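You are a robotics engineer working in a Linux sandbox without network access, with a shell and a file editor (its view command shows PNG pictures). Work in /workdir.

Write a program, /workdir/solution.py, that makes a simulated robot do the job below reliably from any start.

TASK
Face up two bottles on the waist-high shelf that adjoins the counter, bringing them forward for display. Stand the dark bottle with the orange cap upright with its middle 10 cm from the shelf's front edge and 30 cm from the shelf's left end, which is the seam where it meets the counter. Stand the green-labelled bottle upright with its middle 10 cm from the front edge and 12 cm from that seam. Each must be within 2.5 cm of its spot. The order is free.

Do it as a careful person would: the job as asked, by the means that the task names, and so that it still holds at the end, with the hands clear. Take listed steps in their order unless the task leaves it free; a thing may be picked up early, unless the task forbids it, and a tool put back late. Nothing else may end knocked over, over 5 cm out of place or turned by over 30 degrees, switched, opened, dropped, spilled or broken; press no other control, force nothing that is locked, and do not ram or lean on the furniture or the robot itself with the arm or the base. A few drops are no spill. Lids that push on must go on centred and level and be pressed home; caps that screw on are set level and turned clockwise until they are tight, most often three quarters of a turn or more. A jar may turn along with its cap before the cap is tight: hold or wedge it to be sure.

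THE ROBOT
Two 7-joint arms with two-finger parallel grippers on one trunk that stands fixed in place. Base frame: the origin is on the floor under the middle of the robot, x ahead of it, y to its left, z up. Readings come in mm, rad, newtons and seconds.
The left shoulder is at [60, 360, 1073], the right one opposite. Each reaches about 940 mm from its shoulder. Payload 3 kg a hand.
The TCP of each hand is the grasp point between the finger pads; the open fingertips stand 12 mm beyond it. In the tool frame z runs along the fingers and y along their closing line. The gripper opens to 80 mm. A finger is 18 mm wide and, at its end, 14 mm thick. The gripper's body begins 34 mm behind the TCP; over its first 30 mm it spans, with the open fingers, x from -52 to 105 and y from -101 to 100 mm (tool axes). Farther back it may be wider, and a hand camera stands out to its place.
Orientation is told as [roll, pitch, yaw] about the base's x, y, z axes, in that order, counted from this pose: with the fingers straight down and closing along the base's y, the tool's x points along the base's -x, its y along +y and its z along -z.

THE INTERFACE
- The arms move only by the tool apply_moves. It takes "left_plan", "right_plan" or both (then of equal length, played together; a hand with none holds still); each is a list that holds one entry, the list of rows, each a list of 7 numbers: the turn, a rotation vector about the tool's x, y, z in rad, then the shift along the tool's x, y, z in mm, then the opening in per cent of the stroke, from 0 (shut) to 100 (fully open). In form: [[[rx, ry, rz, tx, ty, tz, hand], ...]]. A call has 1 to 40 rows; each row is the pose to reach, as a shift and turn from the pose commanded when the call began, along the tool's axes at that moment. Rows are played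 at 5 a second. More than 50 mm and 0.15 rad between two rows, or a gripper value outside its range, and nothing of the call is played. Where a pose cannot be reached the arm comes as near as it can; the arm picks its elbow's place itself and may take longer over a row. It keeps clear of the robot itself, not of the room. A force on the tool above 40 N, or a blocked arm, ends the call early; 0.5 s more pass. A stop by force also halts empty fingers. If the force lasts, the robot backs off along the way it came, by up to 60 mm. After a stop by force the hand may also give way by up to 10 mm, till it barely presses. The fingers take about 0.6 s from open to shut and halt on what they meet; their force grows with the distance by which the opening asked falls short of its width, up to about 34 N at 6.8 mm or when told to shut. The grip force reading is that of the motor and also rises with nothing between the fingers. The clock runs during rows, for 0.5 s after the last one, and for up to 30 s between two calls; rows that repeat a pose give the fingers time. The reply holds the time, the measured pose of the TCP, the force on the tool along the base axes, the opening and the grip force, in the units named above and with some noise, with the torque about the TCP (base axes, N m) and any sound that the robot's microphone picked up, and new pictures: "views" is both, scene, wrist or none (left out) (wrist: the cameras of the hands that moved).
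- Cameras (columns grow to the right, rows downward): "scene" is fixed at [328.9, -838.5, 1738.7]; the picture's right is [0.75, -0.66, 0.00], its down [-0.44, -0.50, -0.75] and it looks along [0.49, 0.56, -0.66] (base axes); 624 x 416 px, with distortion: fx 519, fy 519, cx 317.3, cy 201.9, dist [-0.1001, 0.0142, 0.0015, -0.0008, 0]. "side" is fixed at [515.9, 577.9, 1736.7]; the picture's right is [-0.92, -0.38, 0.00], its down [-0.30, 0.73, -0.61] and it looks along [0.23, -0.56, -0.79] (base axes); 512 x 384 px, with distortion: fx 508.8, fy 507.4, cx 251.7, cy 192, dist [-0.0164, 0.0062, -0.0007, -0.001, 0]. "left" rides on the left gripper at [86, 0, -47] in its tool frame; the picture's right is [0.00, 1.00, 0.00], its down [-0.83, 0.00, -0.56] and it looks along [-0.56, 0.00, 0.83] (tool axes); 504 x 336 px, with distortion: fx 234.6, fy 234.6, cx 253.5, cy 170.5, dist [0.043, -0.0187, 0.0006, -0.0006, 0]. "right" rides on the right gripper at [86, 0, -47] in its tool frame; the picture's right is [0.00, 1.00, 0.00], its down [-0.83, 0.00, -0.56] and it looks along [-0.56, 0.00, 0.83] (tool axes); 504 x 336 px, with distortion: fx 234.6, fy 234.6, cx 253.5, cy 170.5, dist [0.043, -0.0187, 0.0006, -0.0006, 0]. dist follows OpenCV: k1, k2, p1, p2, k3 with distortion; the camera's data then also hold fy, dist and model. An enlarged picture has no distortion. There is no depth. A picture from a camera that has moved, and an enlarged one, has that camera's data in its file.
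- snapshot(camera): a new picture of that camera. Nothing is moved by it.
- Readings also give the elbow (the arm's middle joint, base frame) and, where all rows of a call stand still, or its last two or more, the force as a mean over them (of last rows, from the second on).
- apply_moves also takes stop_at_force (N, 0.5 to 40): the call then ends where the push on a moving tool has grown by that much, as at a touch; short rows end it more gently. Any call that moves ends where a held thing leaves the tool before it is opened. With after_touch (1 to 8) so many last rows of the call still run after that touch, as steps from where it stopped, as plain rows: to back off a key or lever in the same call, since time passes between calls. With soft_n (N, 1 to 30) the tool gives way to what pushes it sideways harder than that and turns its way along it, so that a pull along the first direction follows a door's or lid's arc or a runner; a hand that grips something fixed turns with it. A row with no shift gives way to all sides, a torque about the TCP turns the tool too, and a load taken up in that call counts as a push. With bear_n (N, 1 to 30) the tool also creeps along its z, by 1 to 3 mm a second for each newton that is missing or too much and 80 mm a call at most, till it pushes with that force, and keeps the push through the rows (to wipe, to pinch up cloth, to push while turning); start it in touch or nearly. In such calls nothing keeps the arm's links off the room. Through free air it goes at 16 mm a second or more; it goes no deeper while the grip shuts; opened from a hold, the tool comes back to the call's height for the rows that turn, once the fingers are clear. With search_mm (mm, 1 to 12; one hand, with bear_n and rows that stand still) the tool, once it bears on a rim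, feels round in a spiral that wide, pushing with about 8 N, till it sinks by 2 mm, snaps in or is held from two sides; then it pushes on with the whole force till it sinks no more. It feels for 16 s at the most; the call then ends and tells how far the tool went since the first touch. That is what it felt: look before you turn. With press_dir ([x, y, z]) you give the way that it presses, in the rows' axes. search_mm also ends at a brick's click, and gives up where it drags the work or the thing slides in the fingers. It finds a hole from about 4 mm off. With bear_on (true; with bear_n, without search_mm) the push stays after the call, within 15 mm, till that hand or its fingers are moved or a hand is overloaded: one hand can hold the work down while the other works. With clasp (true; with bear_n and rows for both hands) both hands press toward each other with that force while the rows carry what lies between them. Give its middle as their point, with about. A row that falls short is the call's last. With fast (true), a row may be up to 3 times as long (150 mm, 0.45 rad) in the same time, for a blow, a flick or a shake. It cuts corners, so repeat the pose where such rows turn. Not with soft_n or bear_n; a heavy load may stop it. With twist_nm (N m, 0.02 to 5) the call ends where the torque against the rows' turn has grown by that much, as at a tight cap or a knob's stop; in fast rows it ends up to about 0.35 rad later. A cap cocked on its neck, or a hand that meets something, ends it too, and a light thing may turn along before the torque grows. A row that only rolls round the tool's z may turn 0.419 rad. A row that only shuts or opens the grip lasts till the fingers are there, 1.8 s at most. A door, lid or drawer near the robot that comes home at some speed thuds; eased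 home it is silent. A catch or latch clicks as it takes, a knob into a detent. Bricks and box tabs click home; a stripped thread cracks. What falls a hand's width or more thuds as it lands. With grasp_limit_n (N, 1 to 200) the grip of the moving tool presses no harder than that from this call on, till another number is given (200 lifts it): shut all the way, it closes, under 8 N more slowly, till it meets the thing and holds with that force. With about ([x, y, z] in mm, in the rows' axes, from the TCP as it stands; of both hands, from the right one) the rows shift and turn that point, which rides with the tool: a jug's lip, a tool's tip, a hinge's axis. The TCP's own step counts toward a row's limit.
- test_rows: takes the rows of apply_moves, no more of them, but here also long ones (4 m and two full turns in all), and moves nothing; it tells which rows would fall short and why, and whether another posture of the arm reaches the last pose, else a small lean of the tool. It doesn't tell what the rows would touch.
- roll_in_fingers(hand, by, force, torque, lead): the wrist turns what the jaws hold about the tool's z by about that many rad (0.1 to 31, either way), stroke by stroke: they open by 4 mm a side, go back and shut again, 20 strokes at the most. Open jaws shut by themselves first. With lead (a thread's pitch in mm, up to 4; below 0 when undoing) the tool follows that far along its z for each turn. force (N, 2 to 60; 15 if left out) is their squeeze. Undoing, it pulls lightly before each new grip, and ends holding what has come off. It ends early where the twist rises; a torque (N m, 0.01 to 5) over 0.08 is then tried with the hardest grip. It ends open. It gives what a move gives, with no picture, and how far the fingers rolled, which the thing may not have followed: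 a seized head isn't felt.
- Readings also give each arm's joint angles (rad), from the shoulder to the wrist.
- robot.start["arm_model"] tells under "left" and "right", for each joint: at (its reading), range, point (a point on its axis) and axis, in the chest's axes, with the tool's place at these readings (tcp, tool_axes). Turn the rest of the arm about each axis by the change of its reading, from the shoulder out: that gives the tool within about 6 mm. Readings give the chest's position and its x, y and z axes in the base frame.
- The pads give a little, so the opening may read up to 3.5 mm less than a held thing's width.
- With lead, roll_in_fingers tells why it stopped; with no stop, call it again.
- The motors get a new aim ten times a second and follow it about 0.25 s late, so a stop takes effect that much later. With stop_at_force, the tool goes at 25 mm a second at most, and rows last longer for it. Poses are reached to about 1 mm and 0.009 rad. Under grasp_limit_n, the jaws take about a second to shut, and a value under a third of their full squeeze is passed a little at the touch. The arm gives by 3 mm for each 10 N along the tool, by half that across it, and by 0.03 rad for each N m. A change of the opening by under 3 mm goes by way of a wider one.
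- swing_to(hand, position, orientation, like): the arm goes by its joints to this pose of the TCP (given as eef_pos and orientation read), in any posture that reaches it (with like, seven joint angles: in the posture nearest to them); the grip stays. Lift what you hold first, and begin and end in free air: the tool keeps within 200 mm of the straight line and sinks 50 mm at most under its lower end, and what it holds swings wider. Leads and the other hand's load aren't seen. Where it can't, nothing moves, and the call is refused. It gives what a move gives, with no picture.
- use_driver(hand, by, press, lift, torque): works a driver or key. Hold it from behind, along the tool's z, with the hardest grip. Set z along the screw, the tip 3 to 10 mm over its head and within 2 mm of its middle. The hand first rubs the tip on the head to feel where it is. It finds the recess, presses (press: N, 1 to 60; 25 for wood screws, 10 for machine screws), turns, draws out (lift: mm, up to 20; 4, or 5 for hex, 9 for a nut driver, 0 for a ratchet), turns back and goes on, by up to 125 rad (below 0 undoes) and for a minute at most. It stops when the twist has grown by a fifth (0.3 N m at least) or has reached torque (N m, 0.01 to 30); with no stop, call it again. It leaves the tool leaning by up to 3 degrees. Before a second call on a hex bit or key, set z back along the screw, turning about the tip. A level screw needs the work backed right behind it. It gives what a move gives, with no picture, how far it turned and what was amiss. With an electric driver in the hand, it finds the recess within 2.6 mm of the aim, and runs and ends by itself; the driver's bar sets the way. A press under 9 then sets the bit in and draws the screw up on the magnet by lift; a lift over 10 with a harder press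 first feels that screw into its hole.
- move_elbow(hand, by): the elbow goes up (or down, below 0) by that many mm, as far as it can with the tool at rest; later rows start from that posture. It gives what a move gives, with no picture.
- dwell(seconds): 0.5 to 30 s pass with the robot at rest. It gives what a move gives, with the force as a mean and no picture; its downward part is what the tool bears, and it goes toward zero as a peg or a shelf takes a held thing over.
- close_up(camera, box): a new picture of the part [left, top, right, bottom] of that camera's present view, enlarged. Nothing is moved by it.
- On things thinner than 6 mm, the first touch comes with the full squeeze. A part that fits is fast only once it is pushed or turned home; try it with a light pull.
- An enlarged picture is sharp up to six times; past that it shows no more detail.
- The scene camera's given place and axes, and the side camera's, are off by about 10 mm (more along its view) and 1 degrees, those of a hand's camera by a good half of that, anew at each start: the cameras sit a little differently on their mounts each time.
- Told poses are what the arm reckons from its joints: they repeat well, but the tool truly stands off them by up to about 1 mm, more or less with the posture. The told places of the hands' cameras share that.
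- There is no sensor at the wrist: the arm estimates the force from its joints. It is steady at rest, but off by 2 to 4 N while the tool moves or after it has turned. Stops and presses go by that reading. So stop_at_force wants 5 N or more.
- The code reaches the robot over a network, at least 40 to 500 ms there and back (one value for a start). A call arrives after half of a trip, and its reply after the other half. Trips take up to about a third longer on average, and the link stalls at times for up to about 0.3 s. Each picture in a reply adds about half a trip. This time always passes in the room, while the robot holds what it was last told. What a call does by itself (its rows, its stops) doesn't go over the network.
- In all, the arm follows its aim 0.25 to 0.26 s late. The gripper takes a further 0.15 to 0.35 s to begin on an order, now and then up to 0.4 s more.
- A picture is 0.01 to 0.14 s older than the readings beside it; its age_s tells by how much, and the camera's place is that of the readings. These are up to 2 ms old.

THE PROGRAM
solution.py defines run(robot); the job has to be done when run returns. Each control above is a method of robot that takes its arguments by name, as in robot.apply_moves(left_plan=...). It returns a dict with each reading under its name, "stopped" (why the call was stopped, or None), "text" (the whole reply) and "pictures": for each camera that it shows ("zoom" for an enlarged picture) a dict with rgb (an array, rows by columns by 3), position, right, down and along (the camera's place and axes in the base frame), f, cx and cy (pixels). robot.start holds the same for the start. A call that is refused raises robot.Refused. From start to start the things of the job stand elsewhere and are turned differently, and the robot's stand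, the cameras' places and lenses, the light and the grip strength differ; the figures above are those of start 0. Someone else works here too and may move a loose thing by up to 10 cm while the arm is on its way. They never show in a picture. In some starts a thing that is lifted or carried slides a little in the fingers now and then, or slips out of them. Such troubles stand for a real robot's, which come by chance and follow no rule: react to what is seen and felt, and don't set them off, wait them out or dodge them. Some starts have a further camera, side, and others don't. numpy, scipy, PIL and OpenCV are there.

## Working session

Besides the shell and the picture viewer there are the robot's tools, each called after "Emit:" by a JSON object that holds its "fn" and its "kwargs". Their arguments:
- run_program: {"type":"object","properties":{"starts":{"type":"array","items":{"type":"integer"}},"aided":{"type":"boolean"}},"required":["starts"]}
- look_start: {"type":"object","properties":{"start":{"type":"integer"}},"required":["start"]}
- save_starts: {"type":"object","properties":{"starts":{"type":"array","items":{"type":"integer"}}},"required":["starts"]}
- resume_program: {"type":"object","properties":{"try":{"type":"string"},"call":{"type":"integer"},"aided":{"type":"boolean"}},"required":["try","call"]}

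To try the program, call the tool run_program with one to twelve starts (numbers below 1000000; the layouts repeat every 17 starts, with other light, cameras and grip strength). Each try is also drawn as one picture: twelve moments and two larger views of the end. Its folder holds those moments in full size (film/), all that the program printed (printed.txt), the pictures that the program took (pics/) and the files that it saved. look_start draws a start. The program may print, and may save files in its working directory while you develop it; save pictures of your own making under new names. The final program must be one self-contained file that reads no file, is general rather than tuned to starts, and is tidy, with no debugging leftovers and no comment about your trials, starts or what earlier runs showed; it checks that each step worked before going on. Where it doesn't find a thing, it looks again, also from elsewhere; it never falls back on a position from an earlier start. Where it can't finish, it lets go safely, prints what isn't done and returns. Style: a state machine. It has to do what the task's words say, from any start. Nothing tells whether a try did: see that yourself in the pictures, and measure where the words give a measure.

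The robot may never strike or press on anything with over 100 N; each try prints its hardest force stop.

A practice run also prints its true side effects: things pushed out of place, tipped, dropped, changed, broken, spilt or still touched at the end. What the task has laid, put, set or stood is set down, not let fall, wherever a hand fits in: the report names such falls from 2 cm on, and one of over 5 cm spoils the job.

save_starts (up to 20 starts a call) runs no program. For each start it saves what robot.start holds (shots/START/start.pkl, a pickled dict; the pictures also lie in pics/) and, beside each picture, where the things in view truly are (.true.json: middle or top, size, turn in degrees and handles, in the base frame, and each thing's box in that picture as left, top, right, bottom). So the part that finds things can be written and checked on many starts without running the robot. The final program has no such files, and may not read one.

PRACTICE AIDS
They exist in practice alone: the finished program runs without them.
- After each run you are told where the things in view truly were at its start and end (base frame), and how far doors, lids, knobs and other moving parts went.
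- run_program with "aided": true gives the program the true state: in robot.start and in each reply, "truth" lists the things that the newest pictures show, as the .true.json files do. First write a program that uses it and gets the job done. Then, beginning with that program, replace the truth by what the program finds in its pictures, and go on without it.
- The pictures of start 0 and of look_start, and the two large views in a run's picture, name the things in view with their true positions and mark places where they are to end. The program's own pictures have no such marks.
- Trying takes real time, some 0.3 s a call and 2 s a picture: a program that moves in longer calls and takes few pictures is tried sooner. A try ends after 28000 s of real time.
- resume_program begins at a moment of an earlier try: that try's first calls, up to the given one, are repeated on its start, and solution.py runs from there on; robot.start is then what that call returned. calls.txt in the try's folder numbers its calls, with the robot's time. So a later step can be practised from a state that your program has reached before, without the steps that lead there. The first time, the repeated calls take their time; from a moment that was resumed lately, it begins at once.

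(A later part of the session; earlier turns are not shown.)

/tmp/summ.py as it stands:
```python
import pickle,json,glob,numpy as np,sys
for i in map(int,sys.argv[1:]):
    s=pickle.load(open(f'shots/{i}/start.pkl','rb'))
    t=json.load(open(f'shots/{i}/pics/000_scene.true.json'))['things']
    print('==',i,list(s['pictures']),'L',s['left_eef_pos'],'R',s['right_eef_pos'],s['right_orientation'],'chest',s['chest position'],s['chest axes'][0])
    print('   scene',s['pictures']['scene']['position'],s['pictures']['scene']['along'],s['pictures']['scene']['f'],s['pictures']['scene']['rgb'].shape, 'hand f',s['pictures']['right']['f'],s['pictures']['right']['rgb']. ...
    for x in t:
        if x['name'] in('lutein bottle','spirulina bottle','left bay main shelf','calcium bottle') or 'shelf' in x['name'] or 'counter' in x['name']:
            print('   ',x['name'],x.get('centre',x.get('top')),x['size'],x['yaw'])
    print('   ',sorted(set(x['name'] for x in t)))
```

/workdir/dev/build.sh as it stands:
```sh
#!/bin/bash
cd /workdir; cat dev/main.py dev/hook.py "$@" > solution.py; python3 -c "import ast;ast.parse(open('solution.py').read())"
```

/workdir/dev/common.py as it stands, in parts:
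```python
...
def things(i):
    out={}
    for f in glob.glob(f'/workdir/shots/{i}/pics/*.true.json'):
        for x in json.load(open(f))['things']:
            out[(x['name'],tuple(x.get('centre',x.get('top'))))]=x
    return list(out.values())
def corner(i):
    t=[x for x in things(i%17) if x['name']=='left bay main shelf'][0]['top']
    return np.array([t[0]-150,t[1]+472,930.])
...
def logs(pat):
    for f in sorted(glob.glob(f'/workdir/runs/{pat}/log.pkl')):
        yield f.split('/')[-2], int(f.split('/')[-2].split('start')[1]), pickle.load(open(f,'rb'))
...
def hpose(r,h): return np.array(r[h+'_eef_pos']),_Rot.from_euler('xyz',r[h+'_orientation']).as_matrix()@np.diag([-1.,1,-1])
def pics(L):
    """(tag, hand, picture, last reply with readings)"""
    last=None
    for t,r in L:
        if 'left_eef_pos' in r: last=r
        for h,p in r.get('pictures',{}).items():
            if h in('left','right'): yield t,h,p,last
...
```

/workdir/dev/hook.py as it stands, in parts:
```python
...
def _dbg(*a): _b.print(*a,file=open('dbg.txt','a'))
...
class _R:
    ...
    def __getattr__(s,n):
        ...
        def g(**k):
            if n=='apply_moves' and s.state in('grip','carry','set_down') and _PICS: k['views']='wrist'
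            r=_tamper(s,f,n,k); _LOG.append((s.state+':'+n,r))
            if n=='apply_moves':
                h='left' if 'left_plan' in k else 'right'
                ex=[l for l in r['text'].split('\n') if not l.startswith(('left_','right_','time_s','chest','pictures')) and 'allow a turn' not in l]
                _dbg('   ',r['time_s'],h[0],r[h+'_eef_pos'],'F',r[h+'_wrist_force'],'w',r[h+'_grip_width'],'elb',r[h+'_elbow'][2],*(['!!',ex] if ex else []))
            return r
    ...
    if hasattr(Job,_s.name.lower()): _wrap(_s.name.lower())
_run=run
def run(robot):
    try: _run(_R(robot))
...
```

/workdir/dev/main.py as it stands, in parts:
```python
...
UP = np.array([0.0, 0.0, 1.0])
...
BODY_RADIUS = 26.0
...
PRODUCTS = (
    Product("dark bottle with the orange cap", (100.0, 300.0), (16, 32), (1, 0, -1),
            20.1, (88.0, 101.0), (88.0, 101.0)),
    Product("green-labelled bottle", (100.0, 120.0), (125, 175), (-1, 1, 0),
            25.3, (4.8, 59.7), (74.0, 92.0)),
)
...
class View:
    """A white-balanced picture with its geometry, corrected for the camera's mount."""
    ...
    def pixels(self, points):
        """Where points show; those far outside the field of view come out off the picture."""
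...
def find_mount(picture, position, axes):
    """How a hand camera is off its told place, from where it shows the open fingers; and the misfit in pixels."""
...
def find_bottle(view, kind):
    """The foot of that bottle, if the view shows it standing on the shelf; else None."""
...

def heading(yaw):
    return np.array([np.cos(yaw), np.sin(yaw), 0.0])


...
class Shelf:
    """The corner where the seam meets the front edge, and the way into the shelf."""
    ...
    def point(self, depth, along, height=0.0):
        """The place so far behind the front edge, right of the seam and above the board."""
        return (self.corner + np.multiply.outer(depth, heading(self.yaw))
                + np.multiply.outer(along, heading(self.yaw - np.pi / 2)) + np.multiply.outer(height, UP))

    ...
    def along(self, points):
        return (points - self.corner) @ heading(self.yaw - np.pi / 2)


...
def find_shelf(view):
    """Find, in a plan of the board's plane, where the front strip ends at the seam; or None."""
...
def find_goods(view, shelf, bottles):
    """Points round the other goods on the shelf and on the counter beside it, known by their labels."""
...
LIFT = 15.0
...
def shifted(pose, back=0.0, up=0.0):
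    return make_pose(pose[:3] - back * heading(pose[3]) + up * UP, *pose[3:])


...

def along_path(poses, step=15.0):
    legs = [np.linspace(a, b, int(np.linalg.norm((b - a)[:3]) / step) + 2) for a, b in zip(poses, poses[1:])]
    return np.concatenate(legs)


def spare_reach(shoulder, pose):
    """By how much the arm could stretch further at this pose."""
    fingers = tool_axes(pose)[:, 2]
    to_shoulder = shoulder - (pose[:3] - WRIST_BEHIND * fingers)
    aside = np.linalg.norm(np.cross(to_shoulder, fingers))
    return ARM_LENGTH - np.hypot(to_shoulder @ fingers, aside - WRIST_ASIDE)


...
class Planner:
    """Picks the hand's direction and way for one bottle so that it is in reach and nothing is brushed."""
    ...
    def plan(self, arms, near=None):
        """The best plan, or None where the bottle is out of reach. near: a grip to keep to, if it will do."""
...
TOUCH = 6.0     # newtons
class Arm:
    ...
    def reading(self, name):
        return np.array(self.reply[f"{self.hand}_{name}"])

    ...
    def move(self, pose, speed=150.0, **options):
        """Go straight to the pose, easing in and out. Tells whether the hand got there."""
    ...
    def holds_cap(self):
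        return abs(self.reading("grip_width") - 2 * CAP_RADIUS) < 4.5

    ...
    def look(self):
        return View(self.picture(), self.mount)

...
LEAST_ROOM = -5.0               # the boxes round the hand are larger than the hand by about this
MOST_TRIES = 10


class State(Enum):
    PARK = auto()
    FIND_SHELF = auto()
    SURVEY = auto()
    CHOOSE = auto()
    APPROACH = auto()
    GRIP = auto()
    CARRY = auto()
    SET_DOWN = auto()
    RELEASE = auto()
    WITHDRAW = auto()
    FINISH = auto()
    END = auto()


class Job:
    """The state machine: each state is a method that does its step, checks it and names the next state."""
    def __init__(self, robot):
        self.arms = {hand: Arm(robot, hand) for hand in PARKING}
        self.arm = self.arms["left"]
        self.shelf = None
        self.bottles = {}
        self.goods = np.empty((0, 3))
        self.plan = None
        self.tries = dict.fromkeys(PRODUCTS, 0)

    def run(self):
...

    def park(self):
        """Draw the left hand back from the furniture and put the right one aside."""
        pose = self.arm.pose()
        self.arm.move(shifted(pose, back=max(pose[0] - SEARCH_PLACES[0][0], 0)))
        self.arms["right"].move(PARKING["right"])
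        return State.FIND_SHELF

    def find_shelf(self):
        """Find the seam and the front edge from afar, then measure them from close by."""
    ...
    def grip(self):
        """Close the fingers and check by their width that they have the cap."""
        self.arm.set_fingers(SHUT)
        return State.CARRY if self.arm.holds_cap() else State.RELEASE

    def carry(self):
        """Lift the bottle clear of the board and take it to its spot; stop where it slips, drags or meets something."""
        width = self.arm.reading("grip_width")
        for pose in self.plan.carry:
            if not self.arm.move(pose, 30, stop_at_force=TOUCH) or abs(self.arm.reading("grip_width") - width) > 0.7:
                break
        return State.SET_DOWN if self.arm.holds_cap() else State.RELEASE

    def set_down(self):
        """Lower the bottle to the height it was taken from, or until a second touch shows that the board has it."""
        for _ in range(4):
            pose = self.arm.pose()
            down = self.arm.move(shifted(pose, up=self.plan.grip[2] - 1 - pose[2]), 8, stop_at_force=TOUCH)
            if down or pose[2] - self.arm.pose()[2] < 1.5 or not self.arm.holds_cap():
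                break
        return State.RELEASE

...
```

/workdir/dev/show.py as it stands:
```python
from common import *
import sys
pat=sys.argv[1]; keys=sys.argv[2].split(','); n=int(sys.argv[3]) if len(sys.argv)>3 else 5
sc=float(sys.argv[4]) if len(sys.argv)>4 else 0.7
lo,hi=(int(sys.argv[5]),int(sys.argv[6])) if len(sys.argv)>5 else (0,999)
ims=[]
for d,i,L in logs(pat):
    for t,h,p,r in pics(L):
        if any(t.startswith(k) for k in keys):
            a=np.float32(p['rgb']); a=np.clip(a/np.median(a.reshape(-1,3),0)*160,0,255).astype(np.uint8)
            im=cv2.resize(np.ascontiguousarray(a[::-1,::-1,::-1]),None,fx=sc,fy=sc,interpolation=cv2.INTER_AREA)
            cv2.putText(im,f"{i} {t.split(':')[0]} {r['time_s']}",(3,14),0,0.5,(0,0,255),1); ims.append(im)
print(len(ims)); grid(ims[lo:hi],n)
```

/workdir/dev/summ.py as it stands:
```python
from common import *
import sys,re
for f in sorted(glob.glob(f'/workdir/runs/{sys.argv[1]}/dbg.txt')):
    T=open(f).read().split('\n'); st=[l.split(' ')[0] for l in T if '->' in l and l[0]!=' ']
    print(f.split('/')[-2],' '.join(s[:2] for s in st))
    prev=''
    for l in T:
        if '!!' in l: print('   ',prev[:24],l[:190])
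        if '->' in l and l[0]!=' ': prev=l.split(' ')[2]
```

```bash
cd /workdir/dev; python3 summ.py '007*'; grep -h -E '^(SURVEY|APPROACH)' ../runs/007_start102/dbg.txt ../runs/007_start105/dbg.txt | cut -c1-200; grep -A8 -E '^GRIP' ../runs/007_start105/dbg.txt | cut -c1-110; python3 show.py '007_start1[15]' set_down 4 0.6;
```

```text
007_start101 PA FI SU CH AP GR CA SE RE WI SU CH AP GR CA SE RE WI SU CH FI
007_start102 PA FI SU CH AP GR CA SE RE WI SU CH AP GR CA SE RE WI SU CH AP GR CA SE RE WI SU CH FI
    CARRY     59.1 l [921.6, 185.3, 1016.9] F [-2.4, 1.9, -1.8] w 40.3 elb 1206.9 !! ["stopped in row 3 (left hand): the force on the tool changed by as much as was asked; the commanded pose now lies 
007_start103 PA FI SU CH AP GR CA SE RE WI SU CH AP GR CA SE RE WI SU CH FI
007_start104 PA FI SU CH AP GR CA SE RE WI SU CH AP GR CA SE RE WI SU CH FI
    SET_DOWN     87.6 l [756.2, 14.0, 1014.0] F [1.4, -0.4, 3.6] w 40.0 elb 1298.1 !! ["stopped in row 12 (left hand): the force on the tool changed by as much as was asked; the commanded pose now lies o
007_start105 PA FI SU CH AP GR CA SE RE WI SU CH AP GR CA SE RE WI SU CH AP GR CA SE RE WI SU CH FI
    CARRY     38.7 l [806.3, 12.0, 1041.2] F [0.3, 0.8, 1.1] w 39.6 elb 1273.9 !! ["stopped in row 22 (left hand): the force on the tool changed by as much as was asked; the commanded pose now lies on
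    SET_DOWN     40.8 l [805.9, 12.0, 1041.3] F [-0.3, 0.6, 1.2] w 39.6 elb 1273.9 !! ["stopped in row 5 (left hand): the force on the tool changed by as much as was asked; the commanded pose now lies on
007_start11 PA FI SU CH AP GR CA SE RE WI SU CH AP GR CA SE RE WI SU CH FI
    SET_DOWN     79.4 l [758.8, 67.1, 1027.0] F [-1.8, -1.6, 1.0] w 40.0 elb 1316.1 !! ["stopped in row 6 (left hand): the force on the tool changed by as much as was asked; the commanded pose now lies o
    SET_DOWN     81.1 l [758.5, 67.1, 1027.0] F [1.3, -0.4, -1.5] w 40.0 elb 1316.1 !! ["stopped in row 5 (left hand): the force on the tool changed by as much as was asked; the commanded pose now lies o
007_start12 PA FI SU CH AP GR CA SE RE WI SU CH AP GR CA SE RE WI SU CH FI
007_start15 PA FI SU CH AP GR CA SE RE WI SU CH AP GR CA SE RE WI SU CH FI
SURVEY -> CHOOSE ({'dark': array([922. ,  61.6, 930. ]), 'gree': array([922. , 185.6, 930. ])}, 112) cpu 0.1
APPROACH -> GRIP (({'dark': array([927.8,  60.7, 930. ]), 'gree': array([922. , 185.6, 930. ])}, 112), 'dark', 'left', array([ 925.9,   60.9, 1025.5,   -5.1,   38. ]), 1.0, 2, 'room 14.0 spare 16.7') 
SURVEY -> CHOOSE ({'dark': array([757. , -62.3, 930. ]), 'gree': array([921.3, 185.9, 930. ])}, 110) cpu 0.2
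APPROACH -> GRIP (({'dark': array([757. , -62.3, 930. ]), 'gree': array([923.6, 185.2, 930. ])}, 110), 'gree', 'left', array([ 921.6,  184.9, 1014. ,    9.9,   46. ]), 1.0, 2, 'room 14.0 spare 38.2') 
SURVEY -> CHOOSE ({'dark': array([756.5, -62.1, 930. ]), 'gree': array([921.1, 185.7, 930. ])}, 110) cpu 0.1
APPROACH -> GRIP (({'dark': array([756.5, -62.1, 930. ]), 'gree': array([923.4, 185.2, 930. ])}, 110), 'gree', 'left', array([ 921.4,  184.9, 1014. ,    9.9,   46. ]), 1.0, 2, 'room 14.0 spare 38.4') 
SURVEY -> CHOOSE ({'dark': array([757.1, -62.7, 930. ]), 'gree': array([759.6, 115.4, 930. ])}, 112) cpu 0.1
SURVEY -> CHOOSE ({'dark': array([913.4,  71.9, 930. ]), 'gree': array([920.6, 235.1, 930. ])}, 110) cpu 0.1
APPROACH -> GRIP (({'dark': array([920. ,  69.5, 930. ]), 'gree': array([920.6, 235.1, 930. ])}, 110), 'dark', 'left', array([ 918. ,   69.9, 1025.5,  -10. ,   46. ]), 1.0, 2, 'room 14.0 spare 17.1') 
SURVEY -> CHOOSE ({'dark': array([810.8,  11.2, 930. ]), 'gree': array([921.7, 235.2, 930. ])}, 110) cpu 0.1
APPROACH -> GRIP (({'dark': array([813.4,  10.2, 930. ]), 'gree': array([921.7, 235.2, 930. ])}, 110), 'dark', 'left', array([ 811.5,   10.7, 1025.5,  -15. ,   46. ]), 1.0, 2, 'room 14.0 spare 93.5') 
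SURVEY -> CHOOSE ({'dark': array([758.2, -13.9, 930. ]), 'gree': array([921.4, 235.4, 930. ])}, 108) cpu 0.1
APPROACH -> GRIP (({'dark': array([758.2, -13.9, 930. ]), 'gree': array([923.2, 234.2, 930. ])}, 108), 'gree', 'left', array([ 921.2,  233.9, 1014. ,   10. ,   46. ]), 1.0, 2, 'room 14.0 spare 48.9') 
SURVEY -> CHOOSE ({'dark': array([758.5, -14. , 930. ]), 'gree': array([759.6, 165.7, 930. ])}, 108) cpu 0.1
GRIP -> CARRY  cpu 0.0
    31.6 l [918.2, 70.5, 1040.2] F [0.0, -0.4, -0.3] w 40.2 elb 1169.0
    38.7 l [806.3, 12.0, 1041.2] F [0.3, 0.8, 1.1] w 39.6 elb 1273.9 !! ["stopped in row 22 (left hand): the f
CARRY -> SET_DOWN  cpu 0.0
    40.8 l [805.9, 12.0, 1041.3] F [-0.3, 0.6, 1.2] w 39.6 elb 1273.9 !! ["stopped in row 5 (left hand): the f
SET_DOWN -> RELEASE  cpu 0.0
    42.6 l [806.7, 11.7, 1041.0] F [-1.1, 0.8, 0.4] w 59.6 elb 1273.0
RELEASE -> WITHDRAW  cpu 0.0
    44.3 l [779.3, 16.8, 1062.1] F [2.3, -1.0, 0.9] w 59.6 elb 1301.2
--
GRIP -> CARRY  cpu 0.0
    65.0 l [812.3, 10.6, 1040.0] F [2.0, -0.7, -2.0] w 40.4 elb 1267.1
    68.9 l [759.3, -13.8, 1040.2] F [0.8, 1.9, -1.5] w 40.4 elb 1297.0
CARRY -> SET_DOWN  cpu 0.0
    72.5 l [758.7, -14.1, 1025.1] F [0.1, -1.6, 2.2] w 40.4 elb 1293.0
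SET_DOWN -> RELEASE  cpu 0.0
    74.3 l [758.4, -13.9, 1024.3] F [-1.8, -2.5, 0.6] w 60.4 elb 1293.0
RELEASE -> WITHDRAW  cpu 0.0
    76.2 l [731.7, -6.5, 1061.2] F [0.2, -1.2, -1.0] w 60.4 elb 1321.9
--
GRIP -> CARRY  cpu 0.0
    97.3 l [921.7, 233.4, 1027.8] F [1.0, 1.3, -2.7] w 40.4 elb 1222.1
    106.5 l [757.9, 165.0, 1028.7] F [-0.4, -0.1, -1.5] w 40.4 elb 1336.8
CARRY -> SET_DOWN  cpu 0.1
    109.8 l [758.7, 164.6, 1013.4] F [0.0, 0.2, 0.5] w 40.4 elb 1332.2
SET_DOWN -> RELEASE  cpu 0.0
    111.6 l [758.3, 164.6, 1012.5] F [2.1, -0.5, 1.4] w 60.4 elb 1332.2
RELEASE -> WITHDRAW  cpu 0.0
    113.5 l [731.0, 160.7, 1049.6] F [1.1, -2.0, 0.5] w 60.4 elb 1353.9
5
```

```bash
cd /workdir/dev; grep -A8 -E '^GRIP' ../runs/007_start11/dbg.txt | cut -c1-110 | tail -9;  grep -A8 -E '^GRIP' ../runs/007_start15/dbg.txt | cut -c1-110 | tail -9; grep '!!' ../runs/007_start11/dbg.txt | head -1; mkdir -p /tmp/x; python3 show.py '007_start11' grip,carry,set_down 5 0.6 4 9; cp ../pics/t.png /tmp/x/a.png;  python3 show.py '007_start105' grip,carry,set_down 5 0.6 0 5; cp ../pics/t.png /tmp/x/b.png; python3 show.py '007_start102' grip,carry,set_down 5 0.6 4 9; python3 -c "
import cv2,numpy as np
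cv2.imwrite('/workdir/pics/t.png',np.vstack([cv2.imread(f) for f in('/tmp/x/a.png','/tmp/x/b.png','/workdir/pics/t.png')]))"
```

```text
GRIP -> CARRY  cpu 0.0
    68.7 l [921.4, 134.8, 1029.4] F [-1.6, -0.5, -0.2] w 40.0 elb 1188.9
    77.6 l [758.3, 66.8, 1028.7] F [0.6, 1.7, -0.1] w 40.0 elb 1316.1
CARRY -> SET_DOWN  cpu 0.0
    79.4 l [758.8, 67.1, 1027.0] F [-1.8, -1.6, 1.0] w 40.0 elb 1316.1 !! ["stopped in row 6 (left hand): the 
    81.1 l [758.5, 67.1, 1027.0] F [1.3, -0.4, -1.5] w 40.0 elb 1316.1 !! ["stopped in row 5 (left hand): the 
SET_DOWN -> RELEASE  cpu 0.0
    82.3 l [758.5, 67.1, 1027.0] F [1.3, -0.7, -2.8] w 60.0 elb 1316.1
RELEASE -> WITHDRAW  cpu 0.0
GRIP -> CARRY  cpu 0.0
    73.1 l [921.8, 135.5, 1028.7] F [1.1, -0.6, -2.6] w 40.3 elb 1191.0
    82.0 l [758.5, 64.8, 1028.8] F [1.3, 1.7, 2.4] w 40.3 elb 1316.2
CARRY -> SET_DOWN  cpu 0.0
    85.0 l [758.4, 64.6, 1014.2] F [-2.3, -1.9, 1.3] w 40.3 elb 1311.0
SET_DOWN -> RELEASE  cpu 0.0
    86.3 l [758.2, 64.5, 1012.8] F [-3.0, -0.5, -0.5] w 60.2 elb 1309.9
RELEASE -> WITHDRAW  cpu 0.0
    87.9 l [731.1, 59.8, 1050.0] F [-0.7, -0.8, -0.5] w 60.2 elb 1334.9
    79.4 l [758.8, 67.1, 1027.0] F [-1.8, -1.6, 1.0] w 40.0 elb 1316.1 !! ["stopped in row 6 (left hand): the force on the tool changed by as much as was asked; the commanded pose now lies on the row's line, as far along as the tool got"]
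9
12
11
```

View /workdir/pics/t.png

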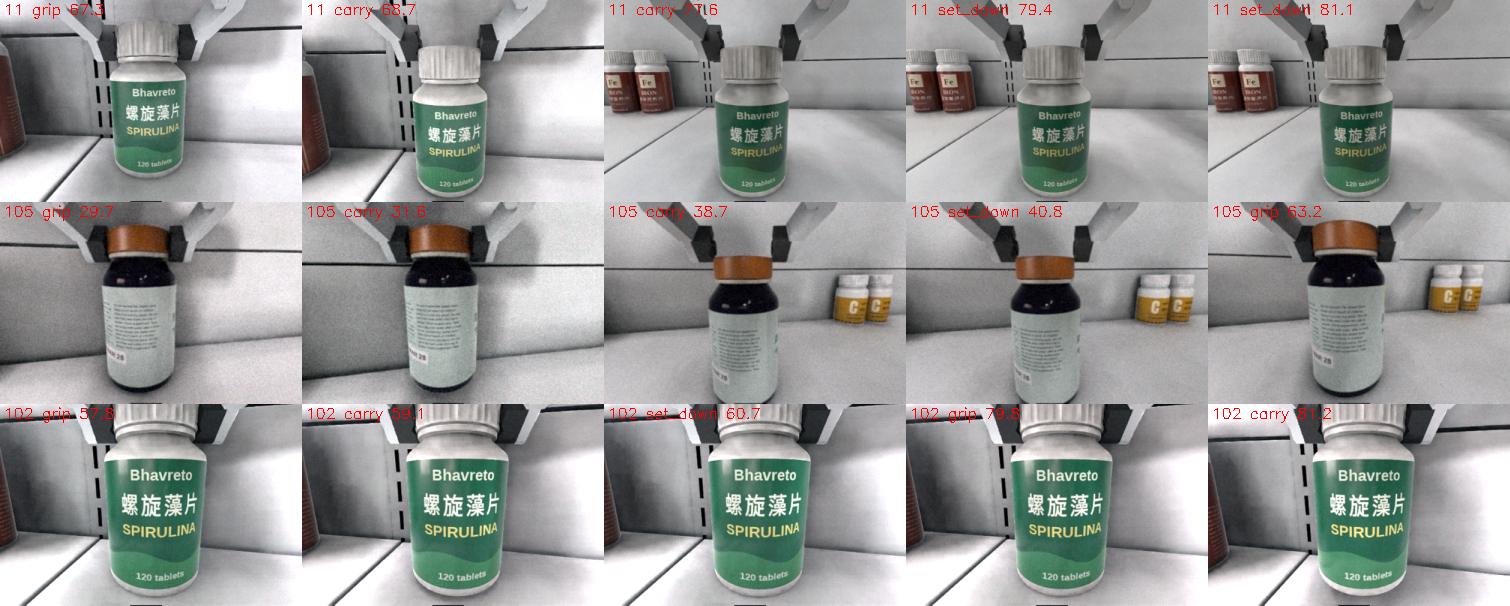

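```bash
cd /workdir/dev; cat > moved.py <<'E'
from common import *
import sys,re
for f in sorted(glob.glob(f'/workdir/runs/{sys.argv[1]}/dbg.txt')):
    i=int(f.split('/')[-2].split('start')[1]); T=things(i%17); c=corner(i)
    tr={k:[np.array(x['centre'][:2]) for x in T if x['name']==n] for k,n in(('dark','lutein bottle'),('gree','spirulina bottle'))}
    tr['gree']=[c[:2]+[264,-55]]
    out=[]
    for l in open(f):
        if l.startswith('SURVEY'):
            o=[]
            for k in tr:
                m=re.search(k+r"': array\(\[([^\]]*)\]",l)
                o.append((np.array(eval('['+m.group(1)+']'))[:2]-tr[k][0]).round().astype(int).tolist() if m and tr[k] else None)
            out.append(o)
    print(f.split('/')[-2],out[:-1])
E
python3 moved.py '00[67]*'; ls ../runs/007_start102; cat ../runs/007_start102/printed.txt
```

```text
006_start11 [[[-4, 2], [0, 2]], [[-165, -45], [1, 2]], [[-166, -45], [-53, -30]]]
006_start12 []
006_start14 [[[-3, 1], [0, 1]], [[-157, -76], [0, 1]]]
006_start15 [[[-4, 1], [-2, 0]], [[-158, -56], [-2, 0]]]
006_start16 [[[-8, 2], [-4, 0]], [[-158, -109], [-4, 0]]]
006_start30 [[[-1, 1], [0, 0]], [[-172, -127], [0, 0]]]
007_start101 [[[1, 1], [4, 3]], [[-158, -112], [4, 2]]]
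007_start102 [[[-6, 2], [-2, 1]], [[-171, -122], [-3, 1]], [[-172, -122], [-3, 1]]]
007_start103 [[[0, -6], [4, -5]], [[-153, -63], [2, -5]]]
007_start104 [[[-14, 3], [-7, -1]], [[-159, -65], [-7, -1]]]
007_start105 [[[-10, 2], [-3, 0]], [[-112, -59], [-2, 0]], [[-165, -84], [-3, 0]]]
007_start11 [[[-1, 2], [0, 2]], [[-164, -44], [-1, 2]]]
007_start12 [[[-13, 2], [-7, -1]], [[-157, -89], [-7, -1]]]
007_start15 [[[-2, 1], [-2, 0]], [[-158, -57], [-2, 0]]]
calls.txt
dbg.txt
film
film.png
log.pkl
pics
printed.txt
solution.py
```

```bash
cd /workdir/dev; cat > mc.py <<'E'
from common import *
import main as V, time, sys, types
rng=np.random.default_rng(int(sys.argv[1]))
L=next(logs('007_start12'))[2]
P=[(p,r) for t,h,p,r in pics(L) if t.startswith('find_shelf')]
m,_=V.find_mount(P[1][0],*hpose(P[1][1],'left')); v=V.View(P[2][0],m); sh=V.find_shelf(v)
B={k:V.find_bottle(v,k) for k in V.PRODUCTS}; G=V.find_goods(v,sh,B)-corner(12)
arms=[types.SimpleNamespace(hand=h,shoulder=np.array([60,s*360,1073.])) for h,s in(('left',1),('right',-1))]
others=np.array([[258,80],[258,140],[271,-485],[271,-533]])
n=0;rooms=[];T=[]
while n<int(sys.argv[2]):
    i=rng.integers(17); c=corner(i)
    lut=[np.array(x['centre'][:2])-c[:2] for x in things(i) if x['name']=='lutein bottle'][0]
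    pos=[lut,np.array([264.,-55])]; j=rng.integers(2); a=rng.uniform(0,6.283); pos[j]=pos[j]+rng.uniform(30,100)*np.array([np.cos(a),np.sin(a)])
    if pos[j][0]>270 or np.linalg.norm(pos[0]-pos[1])<58 or np.linalg.norm(others-pos[j],axis=1).min()<62: continue
    n+=1
    shelf=V.Shelf(c+[0,-4,0],0.); b={k:np.r_[p+c[:2],930] for k,p in zip(V.PRODUCTS,pos)}
    todo=list(V.PRODUCTS); log=[]
    while todo:
        t=time.process_time(); pl=[p for k in todo if (p:=V.Planner(shelf,k,b,G+c).plan(arms))]; T.append(time.process_time()-t)
        if not pl: log.append(('none',-99,-99)); break
        p=max(pl,key=lambda p:min(p.room,7)); todo.remove(p.kind); b[p.kind]=shelf.point(*p.kind.spot)
        log.append((p.kind.name[:4]+' '+p.hand[0]+' %d %d'%tuple(np.degrees(p.grip[3:]).round()),round(float(p.room),1),round(float(V.spare_reach(arms[p.hand=='right'].shoulder,p.grip)),1)))
    r=min(l[1] for l in log); rooms.append(r)
    if r<3 or min(l[2] for l in log)<0: print(i,np.ravel(pos).round(),log,flush=True)
print(np.percentile(rooms,[0,2,5,10,50]),np.percentile(T,[50,90,100]))
E
(OMP_NUM_THREADS=1 timeout 550 python3 mc.py 1 70 > /tmp/x/m1 & OMP_NUM_THREADS=1 timeout 550 python3 mc.py 2 70 > /tmp/x/m2; wait); cat /tmp/x/m1 /tmp/x/m2
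```

```text
[ 4.4   6.6   9.74 13.55 13.7 ] [0.84 4.18 8.48]
[ 4.5   7.64 11.38 13.49 13.6 ] [ 0.93  3.03 10.03]
```

```bash
cd /workdir/dev; python3 - <<'E'
s=open('main.py').read()
def rep(a,b):
    global s
    assert s.count(a)==1,(s.count(a),a)
    s=s.replace(a,b)
rep('''def heading(yaw):''','''def slide_between(before, after, point):
    """By about how many mm a held thing has shifted between two views from the hand. point: where it was."""
    corner = np.maximum(before.pixels(point) - (35, 70), 0).astype(int)
    patch = before.grey[corner[1]:corner[1] + 140, corner[0]:corner[0] + 70]
    _, _, _, found = cv2.minMaxLoc(cv2.matchTemplate(after.grey, patch, cv2.TM_CCOEFF_NORMED))
    distance = np.linalg.norm(point - before.position) - BODY_RADIUS
    return np.linalg.norm(found - corner) * distance / before.lens[0, 0]


def heading(yaw):''')
rep('''        """Lift the bottle clear of the board and take it to its spot; stop where it slips, drags or meets something."""
        width = self.arm.reading("grip_width")
        for pose in self.plan.carry:
            if not self.arm.move(pose, 30, stop_at_force=TOUCH) or abs(self.arm.reading("grip_width") - width) > 0.7:
                break
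        return State.SET_DOWN if self.arm.holds_cap() else State.RELEASE
''','''        """Take the bottle to its spot by stages; break off where it slides, drags or meets something."""
        for pose in along_path(self.plan.carry, STAGE)[1:]:
            if not (self.arm.move(pose, 30, stop_at_force=TOUCH) and self.held_fast()):
                break
        return State.SET_DOWN
''')
rep('''        return State.CARRY if self.arm.holds_cap() else State.RELEASE
''','''        self.grip_view = self.arm.look()
        return State.LIFT if self.arm.holds_cap() else State.RELEASE

    def lift(self):
        """Raise the bottle off the board and check that it has come along."""
        lifted = self.arm.move(self.plan.carry[0], 30, stop_at_force=3 * TOUCH)
        return State.CARRY if lifted and self.held_fast() else State.SET_DOWN
''')
rep("    CARRY = auto()\n","    LIFT = auto()\n    CARRY = auto()\n")
rep("        self.plan = None\n","        self.plan = None\n        self.grip_view = None\n")
rep('''    def park(self):''','''    def held_fast(self):
        """Whether the bottle still sits in the fingers as it was taken."""
        middle = self.bottles[self.plan.kind] + 0.6 * self.plan.kind.cap_heights[1] * UP
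        return self.arm.holds_cap() and slide_between(self.grip_view, self.arm.look(), middle) < MOST_SLIDE

    def park(self):''')
rep("MOST_TRIES = 10\n","STAGE = 80.0                    # the longest carry between two looks at the held bottle\nMOST_SLIDE = 7.0\nMOST_TRIES = 12\n")
rep('''        for _ in range(4):
            pose = self.arm.pose()
            down = self.arm.move(shifted(pose, up=self.plan.grip[2] - 1 - pose[2]), 8, stop_at_force=TOUCH)
            if down or pose[2] - self.arm.pose()[2] < 1.5 or not self.arm.holds_cap():
                break
''','''        while self.arm.holds_cap():
            pose = self.arm.pose()
            down = self.arm.move(shifted(pose, up=self.plan.grip[2] - 1 - pose[2]), 8, stop_at_force=TOUCH)
            if down or pose[2] - self.arm.pose()[2] < 1.5:
                break
''')
rep('''def along_path(poses, step=15.0):
    legs = [np.linspace(a, b, int(np.linalg.norm((b - a)[:3]) / step) + 2) for a, b in zip(poses, poses[1:])]
    return np.concatenate(legs)
''','''def along_path(poses, step=15.0):
    """These poses with others between them, at most a step apart."""
    legs = [np.linspace(a, b, int(np.linalg.norm((b - a)[:3]) / step) + 2)[1:] for a, b in zip(poses, poses[1:])]
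    return np.concatenate([poses[:1], *legs])
''')
open('main.py','w').write(s)
h=open('hook.py').read().replace("s.state in('grip','carry','set_down')","s.state in('set_down',)")
h=h.replace("_run=run\n","_sb=slide_between\ndef slide_between(*a):\n    x=_sb(*a); _dbg('    slide %.1f'%x,'!!' if x>1.5 else ''); return x\n_run=run\n")
open('hook.py','w').write(h)
E
cat > t1.py <<'E'
from common import *
import main as V
for d,i,L in logs('00[67]*'):
    o=[]
    for t,h,p,r in pics(L):
        if t.startswith('grip'):
            b=V.View(p); pt=hpose(r,h)[0]*1.; pt[2]=930+0.6*(pt[2]-930+7); o.append('|')
        if t.startswith(('carry','set_down')): o.append('%.1f'%V.slide_between(b,V.View(p),pt))
    print(d,*o)
E
python3 t1.py
cat > shuffle.py <<'E'


_CASES={240:[((264,113),None),((200,110),None)],290:[(None,(264,-20)),(None,(195,125))],140:[(None,(170,0)),((240,345),(200,-20))],
        340:[((268,330),(264,-15))],190:[((165,240),(185,100)),((262,150),(262,90))]}
_run2=_run
def _run(robot):
    real=[k.spot for k in PRODUCTS]
    j=Job(robot); j.park(); j.find_shelf()
    cs=_CASES[int(round((j.shelf.corner[1]+4)/10)*10)]; case=cs[int(robot.start['left_eef_pos'][0]*10)%len(cs)]
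    _dbg('CASE',case)
    for k,c in zip(PRODUCTS,case):
        if c: object.__setattr__(k,'spot',c)
    j.tries={k:(0 if c else 99) for k,c in zip(PRODUCTS,case)}
    state=State.SURVEY
    while state is not State.END: state=getattr(j,state.name.lower())()
    for k,c in zip(PRODUCTS,real): object.__setattr__(k,'spot',c)
    robot.start={**robot.start,**robot.dwell(seconds=0.5)}
    _dbg('REAL'); print('real job')
    _run2(robot)
E
./build.sh dev/shuffle.py
```

```text
006_start11 | 0.0 0.0 0.0 | 0.0 54.1 | 0.0 0.0 0.0
006_start12
006_start14 | 11.5 11.6 11.6 | 0.0 0.0 0.0
006_start15 | 0.0 0.0 0.0 | 0.0 13.6 13.0
006_start16 | 0.0 15.7 15.5 | 0.0 0.0 0.0
006_start30 | 0.0 23.4 0.0 | 0.0 15.4 15.4
007_start101 | 0.0 0.2 0.0 | 0.0 0.0 0.0
007_start102 | 0.0 53.4 54.2 | 0.0 0.0 | 0.0 0.0 0.0
007_start103 | 0.0 0.0 0.0 | 0.0 0.0 0.0
007_start104 | 0.0 0.0 0.0 | 0.0 0.0 0.0 0.0
007_start105 | 0.0 13.6 13.6 | 0.0 0.0 0.0 | 0.0 0.0 0.0
007_start11 | 0.0 0.0 0.0 | 11.1 11.1 11.1 11.1
007_start12 | 0.0 0.0 0.0 | 0.0 0.0 0.0
007_start15 | 0.0 0.0 0.0 | 0.0 0.0 0.0
```

Emit:
{"fn": "run_program", "kwargs": {"starts": [119,120,122,124,132,126]}}

```text
start 119: the program ran to its end; ended at 183 s after 90 calls; force stops 0; side effects: none; picture: runs/008_start119/film.png
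truly, at the start (base frame, mm): lutein bottle middle [928.0, 60.0, 979.0], turned -178.0 degrees; left bay main shelf top [810.0, -232.0, 930.0], turned -90.0 degrees; spirulina bottle middle [924.0, 185.0, 974.0], turned -75.0 degrees; bottle cap middle [495.0, 320.0, 1016.0], turned -90.0 degrees; calcium bottle middle [495.0, 320.0, 976.0], turned -90.0 degrees; bottle cap middle [600.0, 360.0, 1008.0], turned -110.0 degrees; bottle cap middle [510.0, 470.0, 1036.0], turned -80.0 degrees; vitamin bottle middle [600.0, 360.0, 971.0], turned -110.0 degrees; collagen bottle middle [510.0, 470.0, 987.0], turned -80.0 degrees; price card middle [690.0, -78.0, 930.0], turned -86.0 degrees; price card middle [697.0, -268.0, 930.0], turned -89.0 degrees; price card middle [696.0, 121.0, 930.0], turned -88.0 degrees; fish oil bottle middle [485.0, 580.0, 975.0], turned -70.0 degrees; price card middle [692.0, 510.0, 930.0], turned -92.0 degrees; iron bottle middle [590.0, 610.0, 985.0], turned -50.0 degrees
truly, at the end (base frame, mm): lutein bottle middle [759.0, -65.0, 979.0], turned -178.0 degrees; left bay main shelf top [810.0, -232.0, 930.0], turned -90.0 degrees; spirulina bottle middle [761.0, 111.0, 974.0], turned -74.0 degrees; bottle cap middle [510.0, 470.0, 1036.0], turned -80.0 degrees; bottle cap middle [495.0, 320.0, 1016.0], turned -90.0 degrees; calcium bottle middle [495.0, 320.0, 976.0], turned -90.0 degrees; bottle cap middle [600.0, 360.0, 1008.0], turned -110.0 degrees; collagen bottle middle [510.0, 470.0, 987.0], turned -80.0 degrees; bottle cap middle [485.0, 580.0, 1017.0], turned -70.0 degrees; vitamin bottle middle [600.0, 360.0, 971.0], turned -110.0 degrees; fish oil bottle middle [485.0, 580.0, 975.0], turned -70.0 degrees; bottle cap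 middle [590.0, 610.0, 1032.0], turned -50.0 degrees; iron bottle middle [590.0, 610.0, 985.0], turned -50.0 degrees; price card middle [696.0, -508.0, 930.0], turned -92.0 degrees; price card middle [692.0, 510.0, 930.0], turned -92.0 degrees; price card middle [697.0, -268.0, 930.0], turned -89.0 degrees
Not done: the green-labelled bottle was not seen standing on its spot.
real job

start 120: the program ran to its end; ended at 223 s after 141 calls; force stops 0; side effects: none; picture: runs/008_start120/film.png
truly, at the start (base frame, mm): lutein bottle middle [911.0, -108.0, 979.0], turned 169.0 degrees; left bay main shelf top [810.0, -332.0, 930.0], turned -90.0 degrees; spirulina bottle middle [924.0, 85.0, 974.0], turned -75.0 degrees; bottle cap middle [600.0, 260.0, 1008.0], turned -110.0 degrees; bottle cap middle [495.0, 220.0, 1016.0], turned -90.0 degrees; vitamin bottle middle [600.0, 260.0, 971.0], turned -110.0 degrees; bottle cap middle [510.0, 370.0, 1036.0], turned -80.0 degrees; calcium bottle middle [495.0, 220.0, 976.0], turned -90.0 degrees; collagen bottle middle [510.0, 370.0, 987.0], turned -80.0 degrees; price card middle [692.0, 410.0, 930.0], turned -92.0 degrees; bottle cap middle [485.0, 480.0, 1017.0], turned -70.0 degrees; bottle cap middle [590.0, 510.0, 1032.0], turned -50.0 degrees; price card middle [696.0, 21.0, 930.0], turned -88.0 degrees; fish oil bottle middle [485.0, 480.0, 975.0], turned -70.0 degrees; iron bottle middle [590.0, 510.0, 985.0], turned -50.0 degrees; bottle cap middle [918.0, 220.0, 1032.0], turned -77.0 degrees
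truly, at the end (base frame, mm): lutein bottle middle [757.0, -166.0, 979.0], turned 169.0 degrees; left bay main shelf top [810.0, -332.0, 930.0], turned -90.0 degrees; spirulina bottle middle [761.0, 15.0, 974.0], turned -75.0 degrees; bottle cap middle [510.0, 370.0, 1036.0], turned -80.0 degrees; bottle cap middle [485.0, 480.0, 1017.0], turned -70.0 degrees; collagen bottle middle [510.0, 370.0, 987.0], turned -80.0 degrees; bottle cap middle [495.0, 220.0, 1016.0], turned -90.0 degrees; fish oil bottle middle [485.0, 480.0, 975.0], turned -70.0 degrees; bottle cap middle [590.0, 510.0, 1032.0], turned -50.0 degrees; bottle cap middle [600.0, 260.0, 1008.0], turned -110.0 degrees; calcium bottle middle [495.0, 220.0, 976.0], turned -90.0 degrees; iron bottle middle [590.0, 510.0, 985.0], turned -50.0 degrees; vitamin bottle middle [600.0, 260.0, 971.0], turned -110.0 degrees; price card middle [692.0, 410.0, 930.0], turned -92.0 degrees; price card middle [697.0, -368.0, 930.0], turned -89.0 degrees; bottle cap middle [490.0, 720.0, 1009.0], turned -60.0 degrees
real job

start 122: the program ran to its end; ended at 141 s after 88 calls; force stops 0; side effects: none; picture: runs/008_start122/film.png
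truly, at the start (base frame, mm): lutein bottle middle [923.0, 70.0, 979.0], turned 1.0 degrees; left bay main shelf top [810.0, -182.0, 930.0], turned -90.0 degrees; spirulina bottle middle [924.0, 235.0, 974.0], turned -75.0 degrees; bottle cap middle [495.0, 370.0, 1016.0], turned -90.0 degrees; calcium bottle middle [495.0, 370.0, 976.0], turned -90.0 degrees; bottle cap middle [600.0, 410.0, 1008.0], turned -110.0 degrees; vitamin bottle middle [600.0, 410.0, 971.0], turned -110.0 degrees; bottle cap middle [510.0, 520.0, 1036.0], turned -80.0 degrees; price card middle [697.0, -218.0, 930.0], turned -89.0 degrees; collagen bottle middle [510.0, 520.0, 987.0], turned -80.0 degrees; price card middle [690.0, -28.0, 930.0], turned -86.0 degrees; price card middle [696.0, 171.0, 930.0], turned -88.0 degrees; bottle cap middle [485.0, 630.0, 1017.0], turned -70.0 degrees; fish oil bottle middle [485.0, 630.0, 975.0], turned -70.0 degrees; bottle cap middle [931.0, -195.0, 1008.0], turned -82.0 degrees; bottle cap middle [822.0, -422.0, 1032.0], turned -95.0 degrees
truly, at the end (base frame, mm): lutein bottle middle [762.0, -14.0, 979.0], turned 1.0 degrees; left bay main shelf top [810.0, -182.0, 930.0], turned -90.0 degrees; spirulina bottle middle [760.0, 166.0, 974.0], turned -75.0 degrees; bottle cap middle [495.0, 370.0, 1016.0], turned -90.0 degrees; bottle cap middle [510.0, 520.0, 1036.0], turned -80.0 degrees; calcium bottle middle [495.0, 370.0, 976.0], turned -90.0 degrees; bottle cap middle [600.0, 410.0, 1008.0], turned -110.0 degrees; collagen bottle middle [510.0, 520.0, 987.0], turned -80.0 degrees; vitamin bottle middle [600.0, 410.0, 971.0], turned -110.0 degrees; bottle cap middle [485.0, 630.0, 1017.0], turned -70.0 degrees; fish oil bottle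 middle [485.0, 630.0, 975.0], turned -70.0 degrees; bottle cap middle [590.0, 660.0, 1032.0], turned -50.0 degrees; price card middle [696.0, -458.0, 930.0], turned -92.0 degrees; iron bottle middle [590.0, 660.0, 985.0], turned -50.0 degrees; price card middle [692.0, 560.0, 930.0], turned -92.0 degrees; bottle cap middle [822.0, -422.0, 1032.0], turned -95.0 degrees
Not done: the dark bottle with the orange cap was not seen standing on its spot.
real job

start 124: the program ran to its end; ended at 140 s after 107 calls; force stops 0; side effects: none; picture: runs/008_start124/film.png
truly, at the start (base frame, mm): lutein bottle middle [923.0, 19.0, 979.0], turned 84.0 degrees; left bay main shelf top [810.0, -282.0, 930.0], turned -90.0 degrees; spirulina bottle middle [924.0, 135.0, 974.0], turned -75.0 degrees; bottle cap middle [495.0, 270.0, 1016.0], turned -90.0 degrees; bottle cap middle [600.0, 310.0, 1008.0], turned -110.0 degrees; calcium bottle middle [495.0, 270.0, 976.0], turned -90.0 degrees; vitamin bottle middle [600.0, 310.0, 971.0], turned -110.0 degrees; bottle cap middle [510.0, 420.0, 1036.0], turned -80.0 degrees; collagen bottle middle [510.0, 420.0, 987.0], turned -80.0 degrees; price card middle [696.0, 71.0, 930.0], turned -88.0 degrees; price card middle [692.0, 460.0, 930.0], turned -92.0 degrees; price card middle [690.0, -128.0, 930.0], turned -86.0 degrees; fish oil bottle middle [485.0, 530.0, 975.0], turned -70.0 degrees; iron bottle middle [590.0, 560.0, 985.0], turned -50.0 degrees; price card middle [697.0, -318.0, 930.0], turned -89.0 degrees; bottle cap middle [918.0, 270.0, 1032.0], turned -77.0 degrees
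truly, at the end (base frame, mm): lutein bottle middle [760.0, -113.0, 979.0], turned 85.0 degrees; left bay main shelf top [810.0, -282.0, 930.0], turned -90.0 degrees; spirulina bottle middle [762.0, 67.0, 974.0], turned -75.0 degrees; bottle cap middle [495.0, 270.0, 1016.0], turned -90.0 degrees; collagen bottle middle [510.0, 420.0, 987.0], turned -80.0 degrees; calcium bottle middle [495.0, 270.0, 976.0], turned -90.0 degrees; fish oil bottle middle [485.0, 530.0, 975.0], turned -70.0 degrees; price card middle [692.0, 460.0, 930.0], turned -92.0 degrees; price card middle [697.0, -318.0, 930.0], turned -89.0 degrees; price card middle [696.0, -558.0, 930.0], turned -92.0 degrees; bottle cap middle [822.0, -522.0, 1032.0], turned -95.0 degrees; bottle cap middle [490.0, 770.0, 1009.0], turned -60.0 degrees; price card middle [692.0, 620.0, 930.0], turned -89.0 degrees; iron bottle middle [822.0, -522.0, 985.0], turned -95.0 degrees
real job

start 132: the program ran to its end; ended at 500 s after 299 calls; force stops 0; side effects: none; picture: runs/008_start132/film.png
truly, at the start (base frame, mm): lutein bottle middle [978.0, 163.0, 979.0], turned 143.0 degrees; left bay main shelf top [860.0, -132.0, 930.0], turned -90.0 degrees; spirulina bottle middle [974.0, 285.0, 974.0], turned -75.0 degrees; bottle cap middle [545.0, 420.0, 1016.0], turned -90.0 degrees; calcium bottle middle [545.0, 420.0, 976.0], turned -90.0 degrees; bottle cap middle [650.0, 460.0, 1008.0], turned -110.0 degrees; bottle cap middle [560.0, 570.0, 1036.0], turned -80.0 degrees; vitamin bottle middle [650.0, 460.0, 971.0], turned -110.0 degrees; collagen bottle middle [560.0, 570.0, 987.0], turned -80.0 degrees; price card middle [747.0, -168.0, 930.0], turned -89.0 degrees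; price card middle [746.0, 221.0, 930.0], turned -88.0 degrees; bottle cap middle [535.0, 680.0, 1017.0], turned -70.0 degrees; price card middle [741.0, 22.0, 930.0], turned -86.0 degrees; bottle cap middle [872.0, -372.0, 1032.0], turned -95.0 degrees; fish oil bottle middle [535.0, 680.0, 975.0], turned -70.0 degrees; price card middle [746.0, -408.0, 930.0], turned -92.0 degrees
truly, at the end (base frame, mm): lutein bottle middle [811.0, 32.0, 979.0], turned 143.0 degrees; left bay main shelf top [860.0, -132.0, 930.0], turned -90.0 degrees; spirulina bottle middle [813.0, 212.0, 974.0], turned -77.0 degrees; bottle cap middle [545.0, 420.0, 1016.0], turned -90.0 degrees; calcium bottle middle [545.0, 420.0, 976.0], turned -90.0 degrees; bottle cap middle [560.0, 570.0, 1036.0], turned -80.0 degrees; bottle cap middle [650.0, 460.0, 1008.0], turned -110.0 degrees; collagen bottle middle [560.0, 570.0, 987.0], turned -80.0 degrees; vitamin bottle middle [650.0, 460.0, 971.0], turned -110.0 degrees; bottle cap middle [535.0, 680.0, 1017.0], turned -70.0 degrees; fish oil bottle middle [535.0, 680.0, 975.0], turned -70.0 degrees; price card middle [746.0, -408.0, 930.0], turned -92.0 degrees; bottle cap middle [640.0, 710.0, 1032.0], turned -50.0 degrees; price card middle [746.0, 221.0, 930.0], turned -88.0 degrees; iron bottle middle [640.0, 710.0, 985.0], turned -50.0 degrees; bottle cap middle [813.0, 212.0, 1013.0], turned -77.0 degrees
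Not done: the dark bottle with the orange cap was not seen standing on its spot.
real job

start 126: the program ran to its end; ended at 130 s after 90 calls; force stops 0; side effects: none; picture: runs/008_start126/film.png
truly, at the start (base frame, mm): lutein bottle middle [909.0, 46.0, 979.0], turned 108.0 degrees; left bay main shelf top [810.0, -232.0, 930.0], turned -90.0 degrees; spirulina bottle middle [924.0, 185.0, 974.0], turned -75.0 degrees; bottle cap middle [495.0, 320.0, 1016.0], turned -90.0 degrees; calcium bottle middle [495.0, 320.0, 976.0], turned -90.0 degrees; bottle cap middle [600.0, 360.0, 1008.0], turned -110.0 degrees; price card middle [691.0, -78.0, 930.0], turned -86.0 degrees; bottle cap middle [510.0, 470.0, 1036.0], turned -80.0 degrees; vitamin bottle middle [600.0, 360.0, 971.0], turned -110.0 degrees; price card middle [697.0, -268.0, 930.0], turned -88.0 degrees; collagen bottle middle [510.0, 470.0, 987.0], turned -80.0 degrees; price card middle [696.0, 121.0, 930.0], turned -88.0 degrees; bottle cap middle [485.0, 580.0, 1017.0], turned -70.0 degrees; fish oil bottle middle [485.0, 580.0, 975.0], turned -70.0 degrees
truly, at the end (base frame, mm): lutein bottle middle [760.0, -66.0, 979.0], turned 107.0 degrees; left bay main shelf top [810.0, -232.0, 930.0], turned -90.0 degrees; spirulina bottle middle [762.0, 115.0, 974.0], turned -75.0 degrees; bottle cap middle [510.0, 470.0, 1036.0], turned -80.0 degrees; bottle cap middle [495.0, 320.0, 1016.0], turned -90.0 degrees; calcium bottle middle [495.0, 320.0, 976.0], turned -90.0 degrees; bottle cap middle [600.0, 360.0, 1008.0], turned -110.0 degrees; collagen bottle middle [510.0, 470.0, 987.0], turned -80.0 degrees; bottle cap middle [485.0, 580.0, 1017.0],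 turned -70.0 degrees; vitamin bottle middle [600.0, 360.0, 971.0], turned -110.0 degrees; fish oil bottle middle [485.0, 580.0, 975.0], turned -70.0 degrees; bottle cap middle [590.0, 610.0, 1032.0], turned -50.0 degrees; iron bottle middle [590.0, 610.0, 985.0], turned -50.0 degrees; price card middle [696.0, -508.0, 930.0], turned -92.0 degrees; price card middle [692.0, 510.0, 930.0], turned -92.0 degrees; price card middle [697.0, -268.0, 930.0], turned -88.0 degrees
Not done: the green-labelled bottle was not seen standing on its spot.
real job
```

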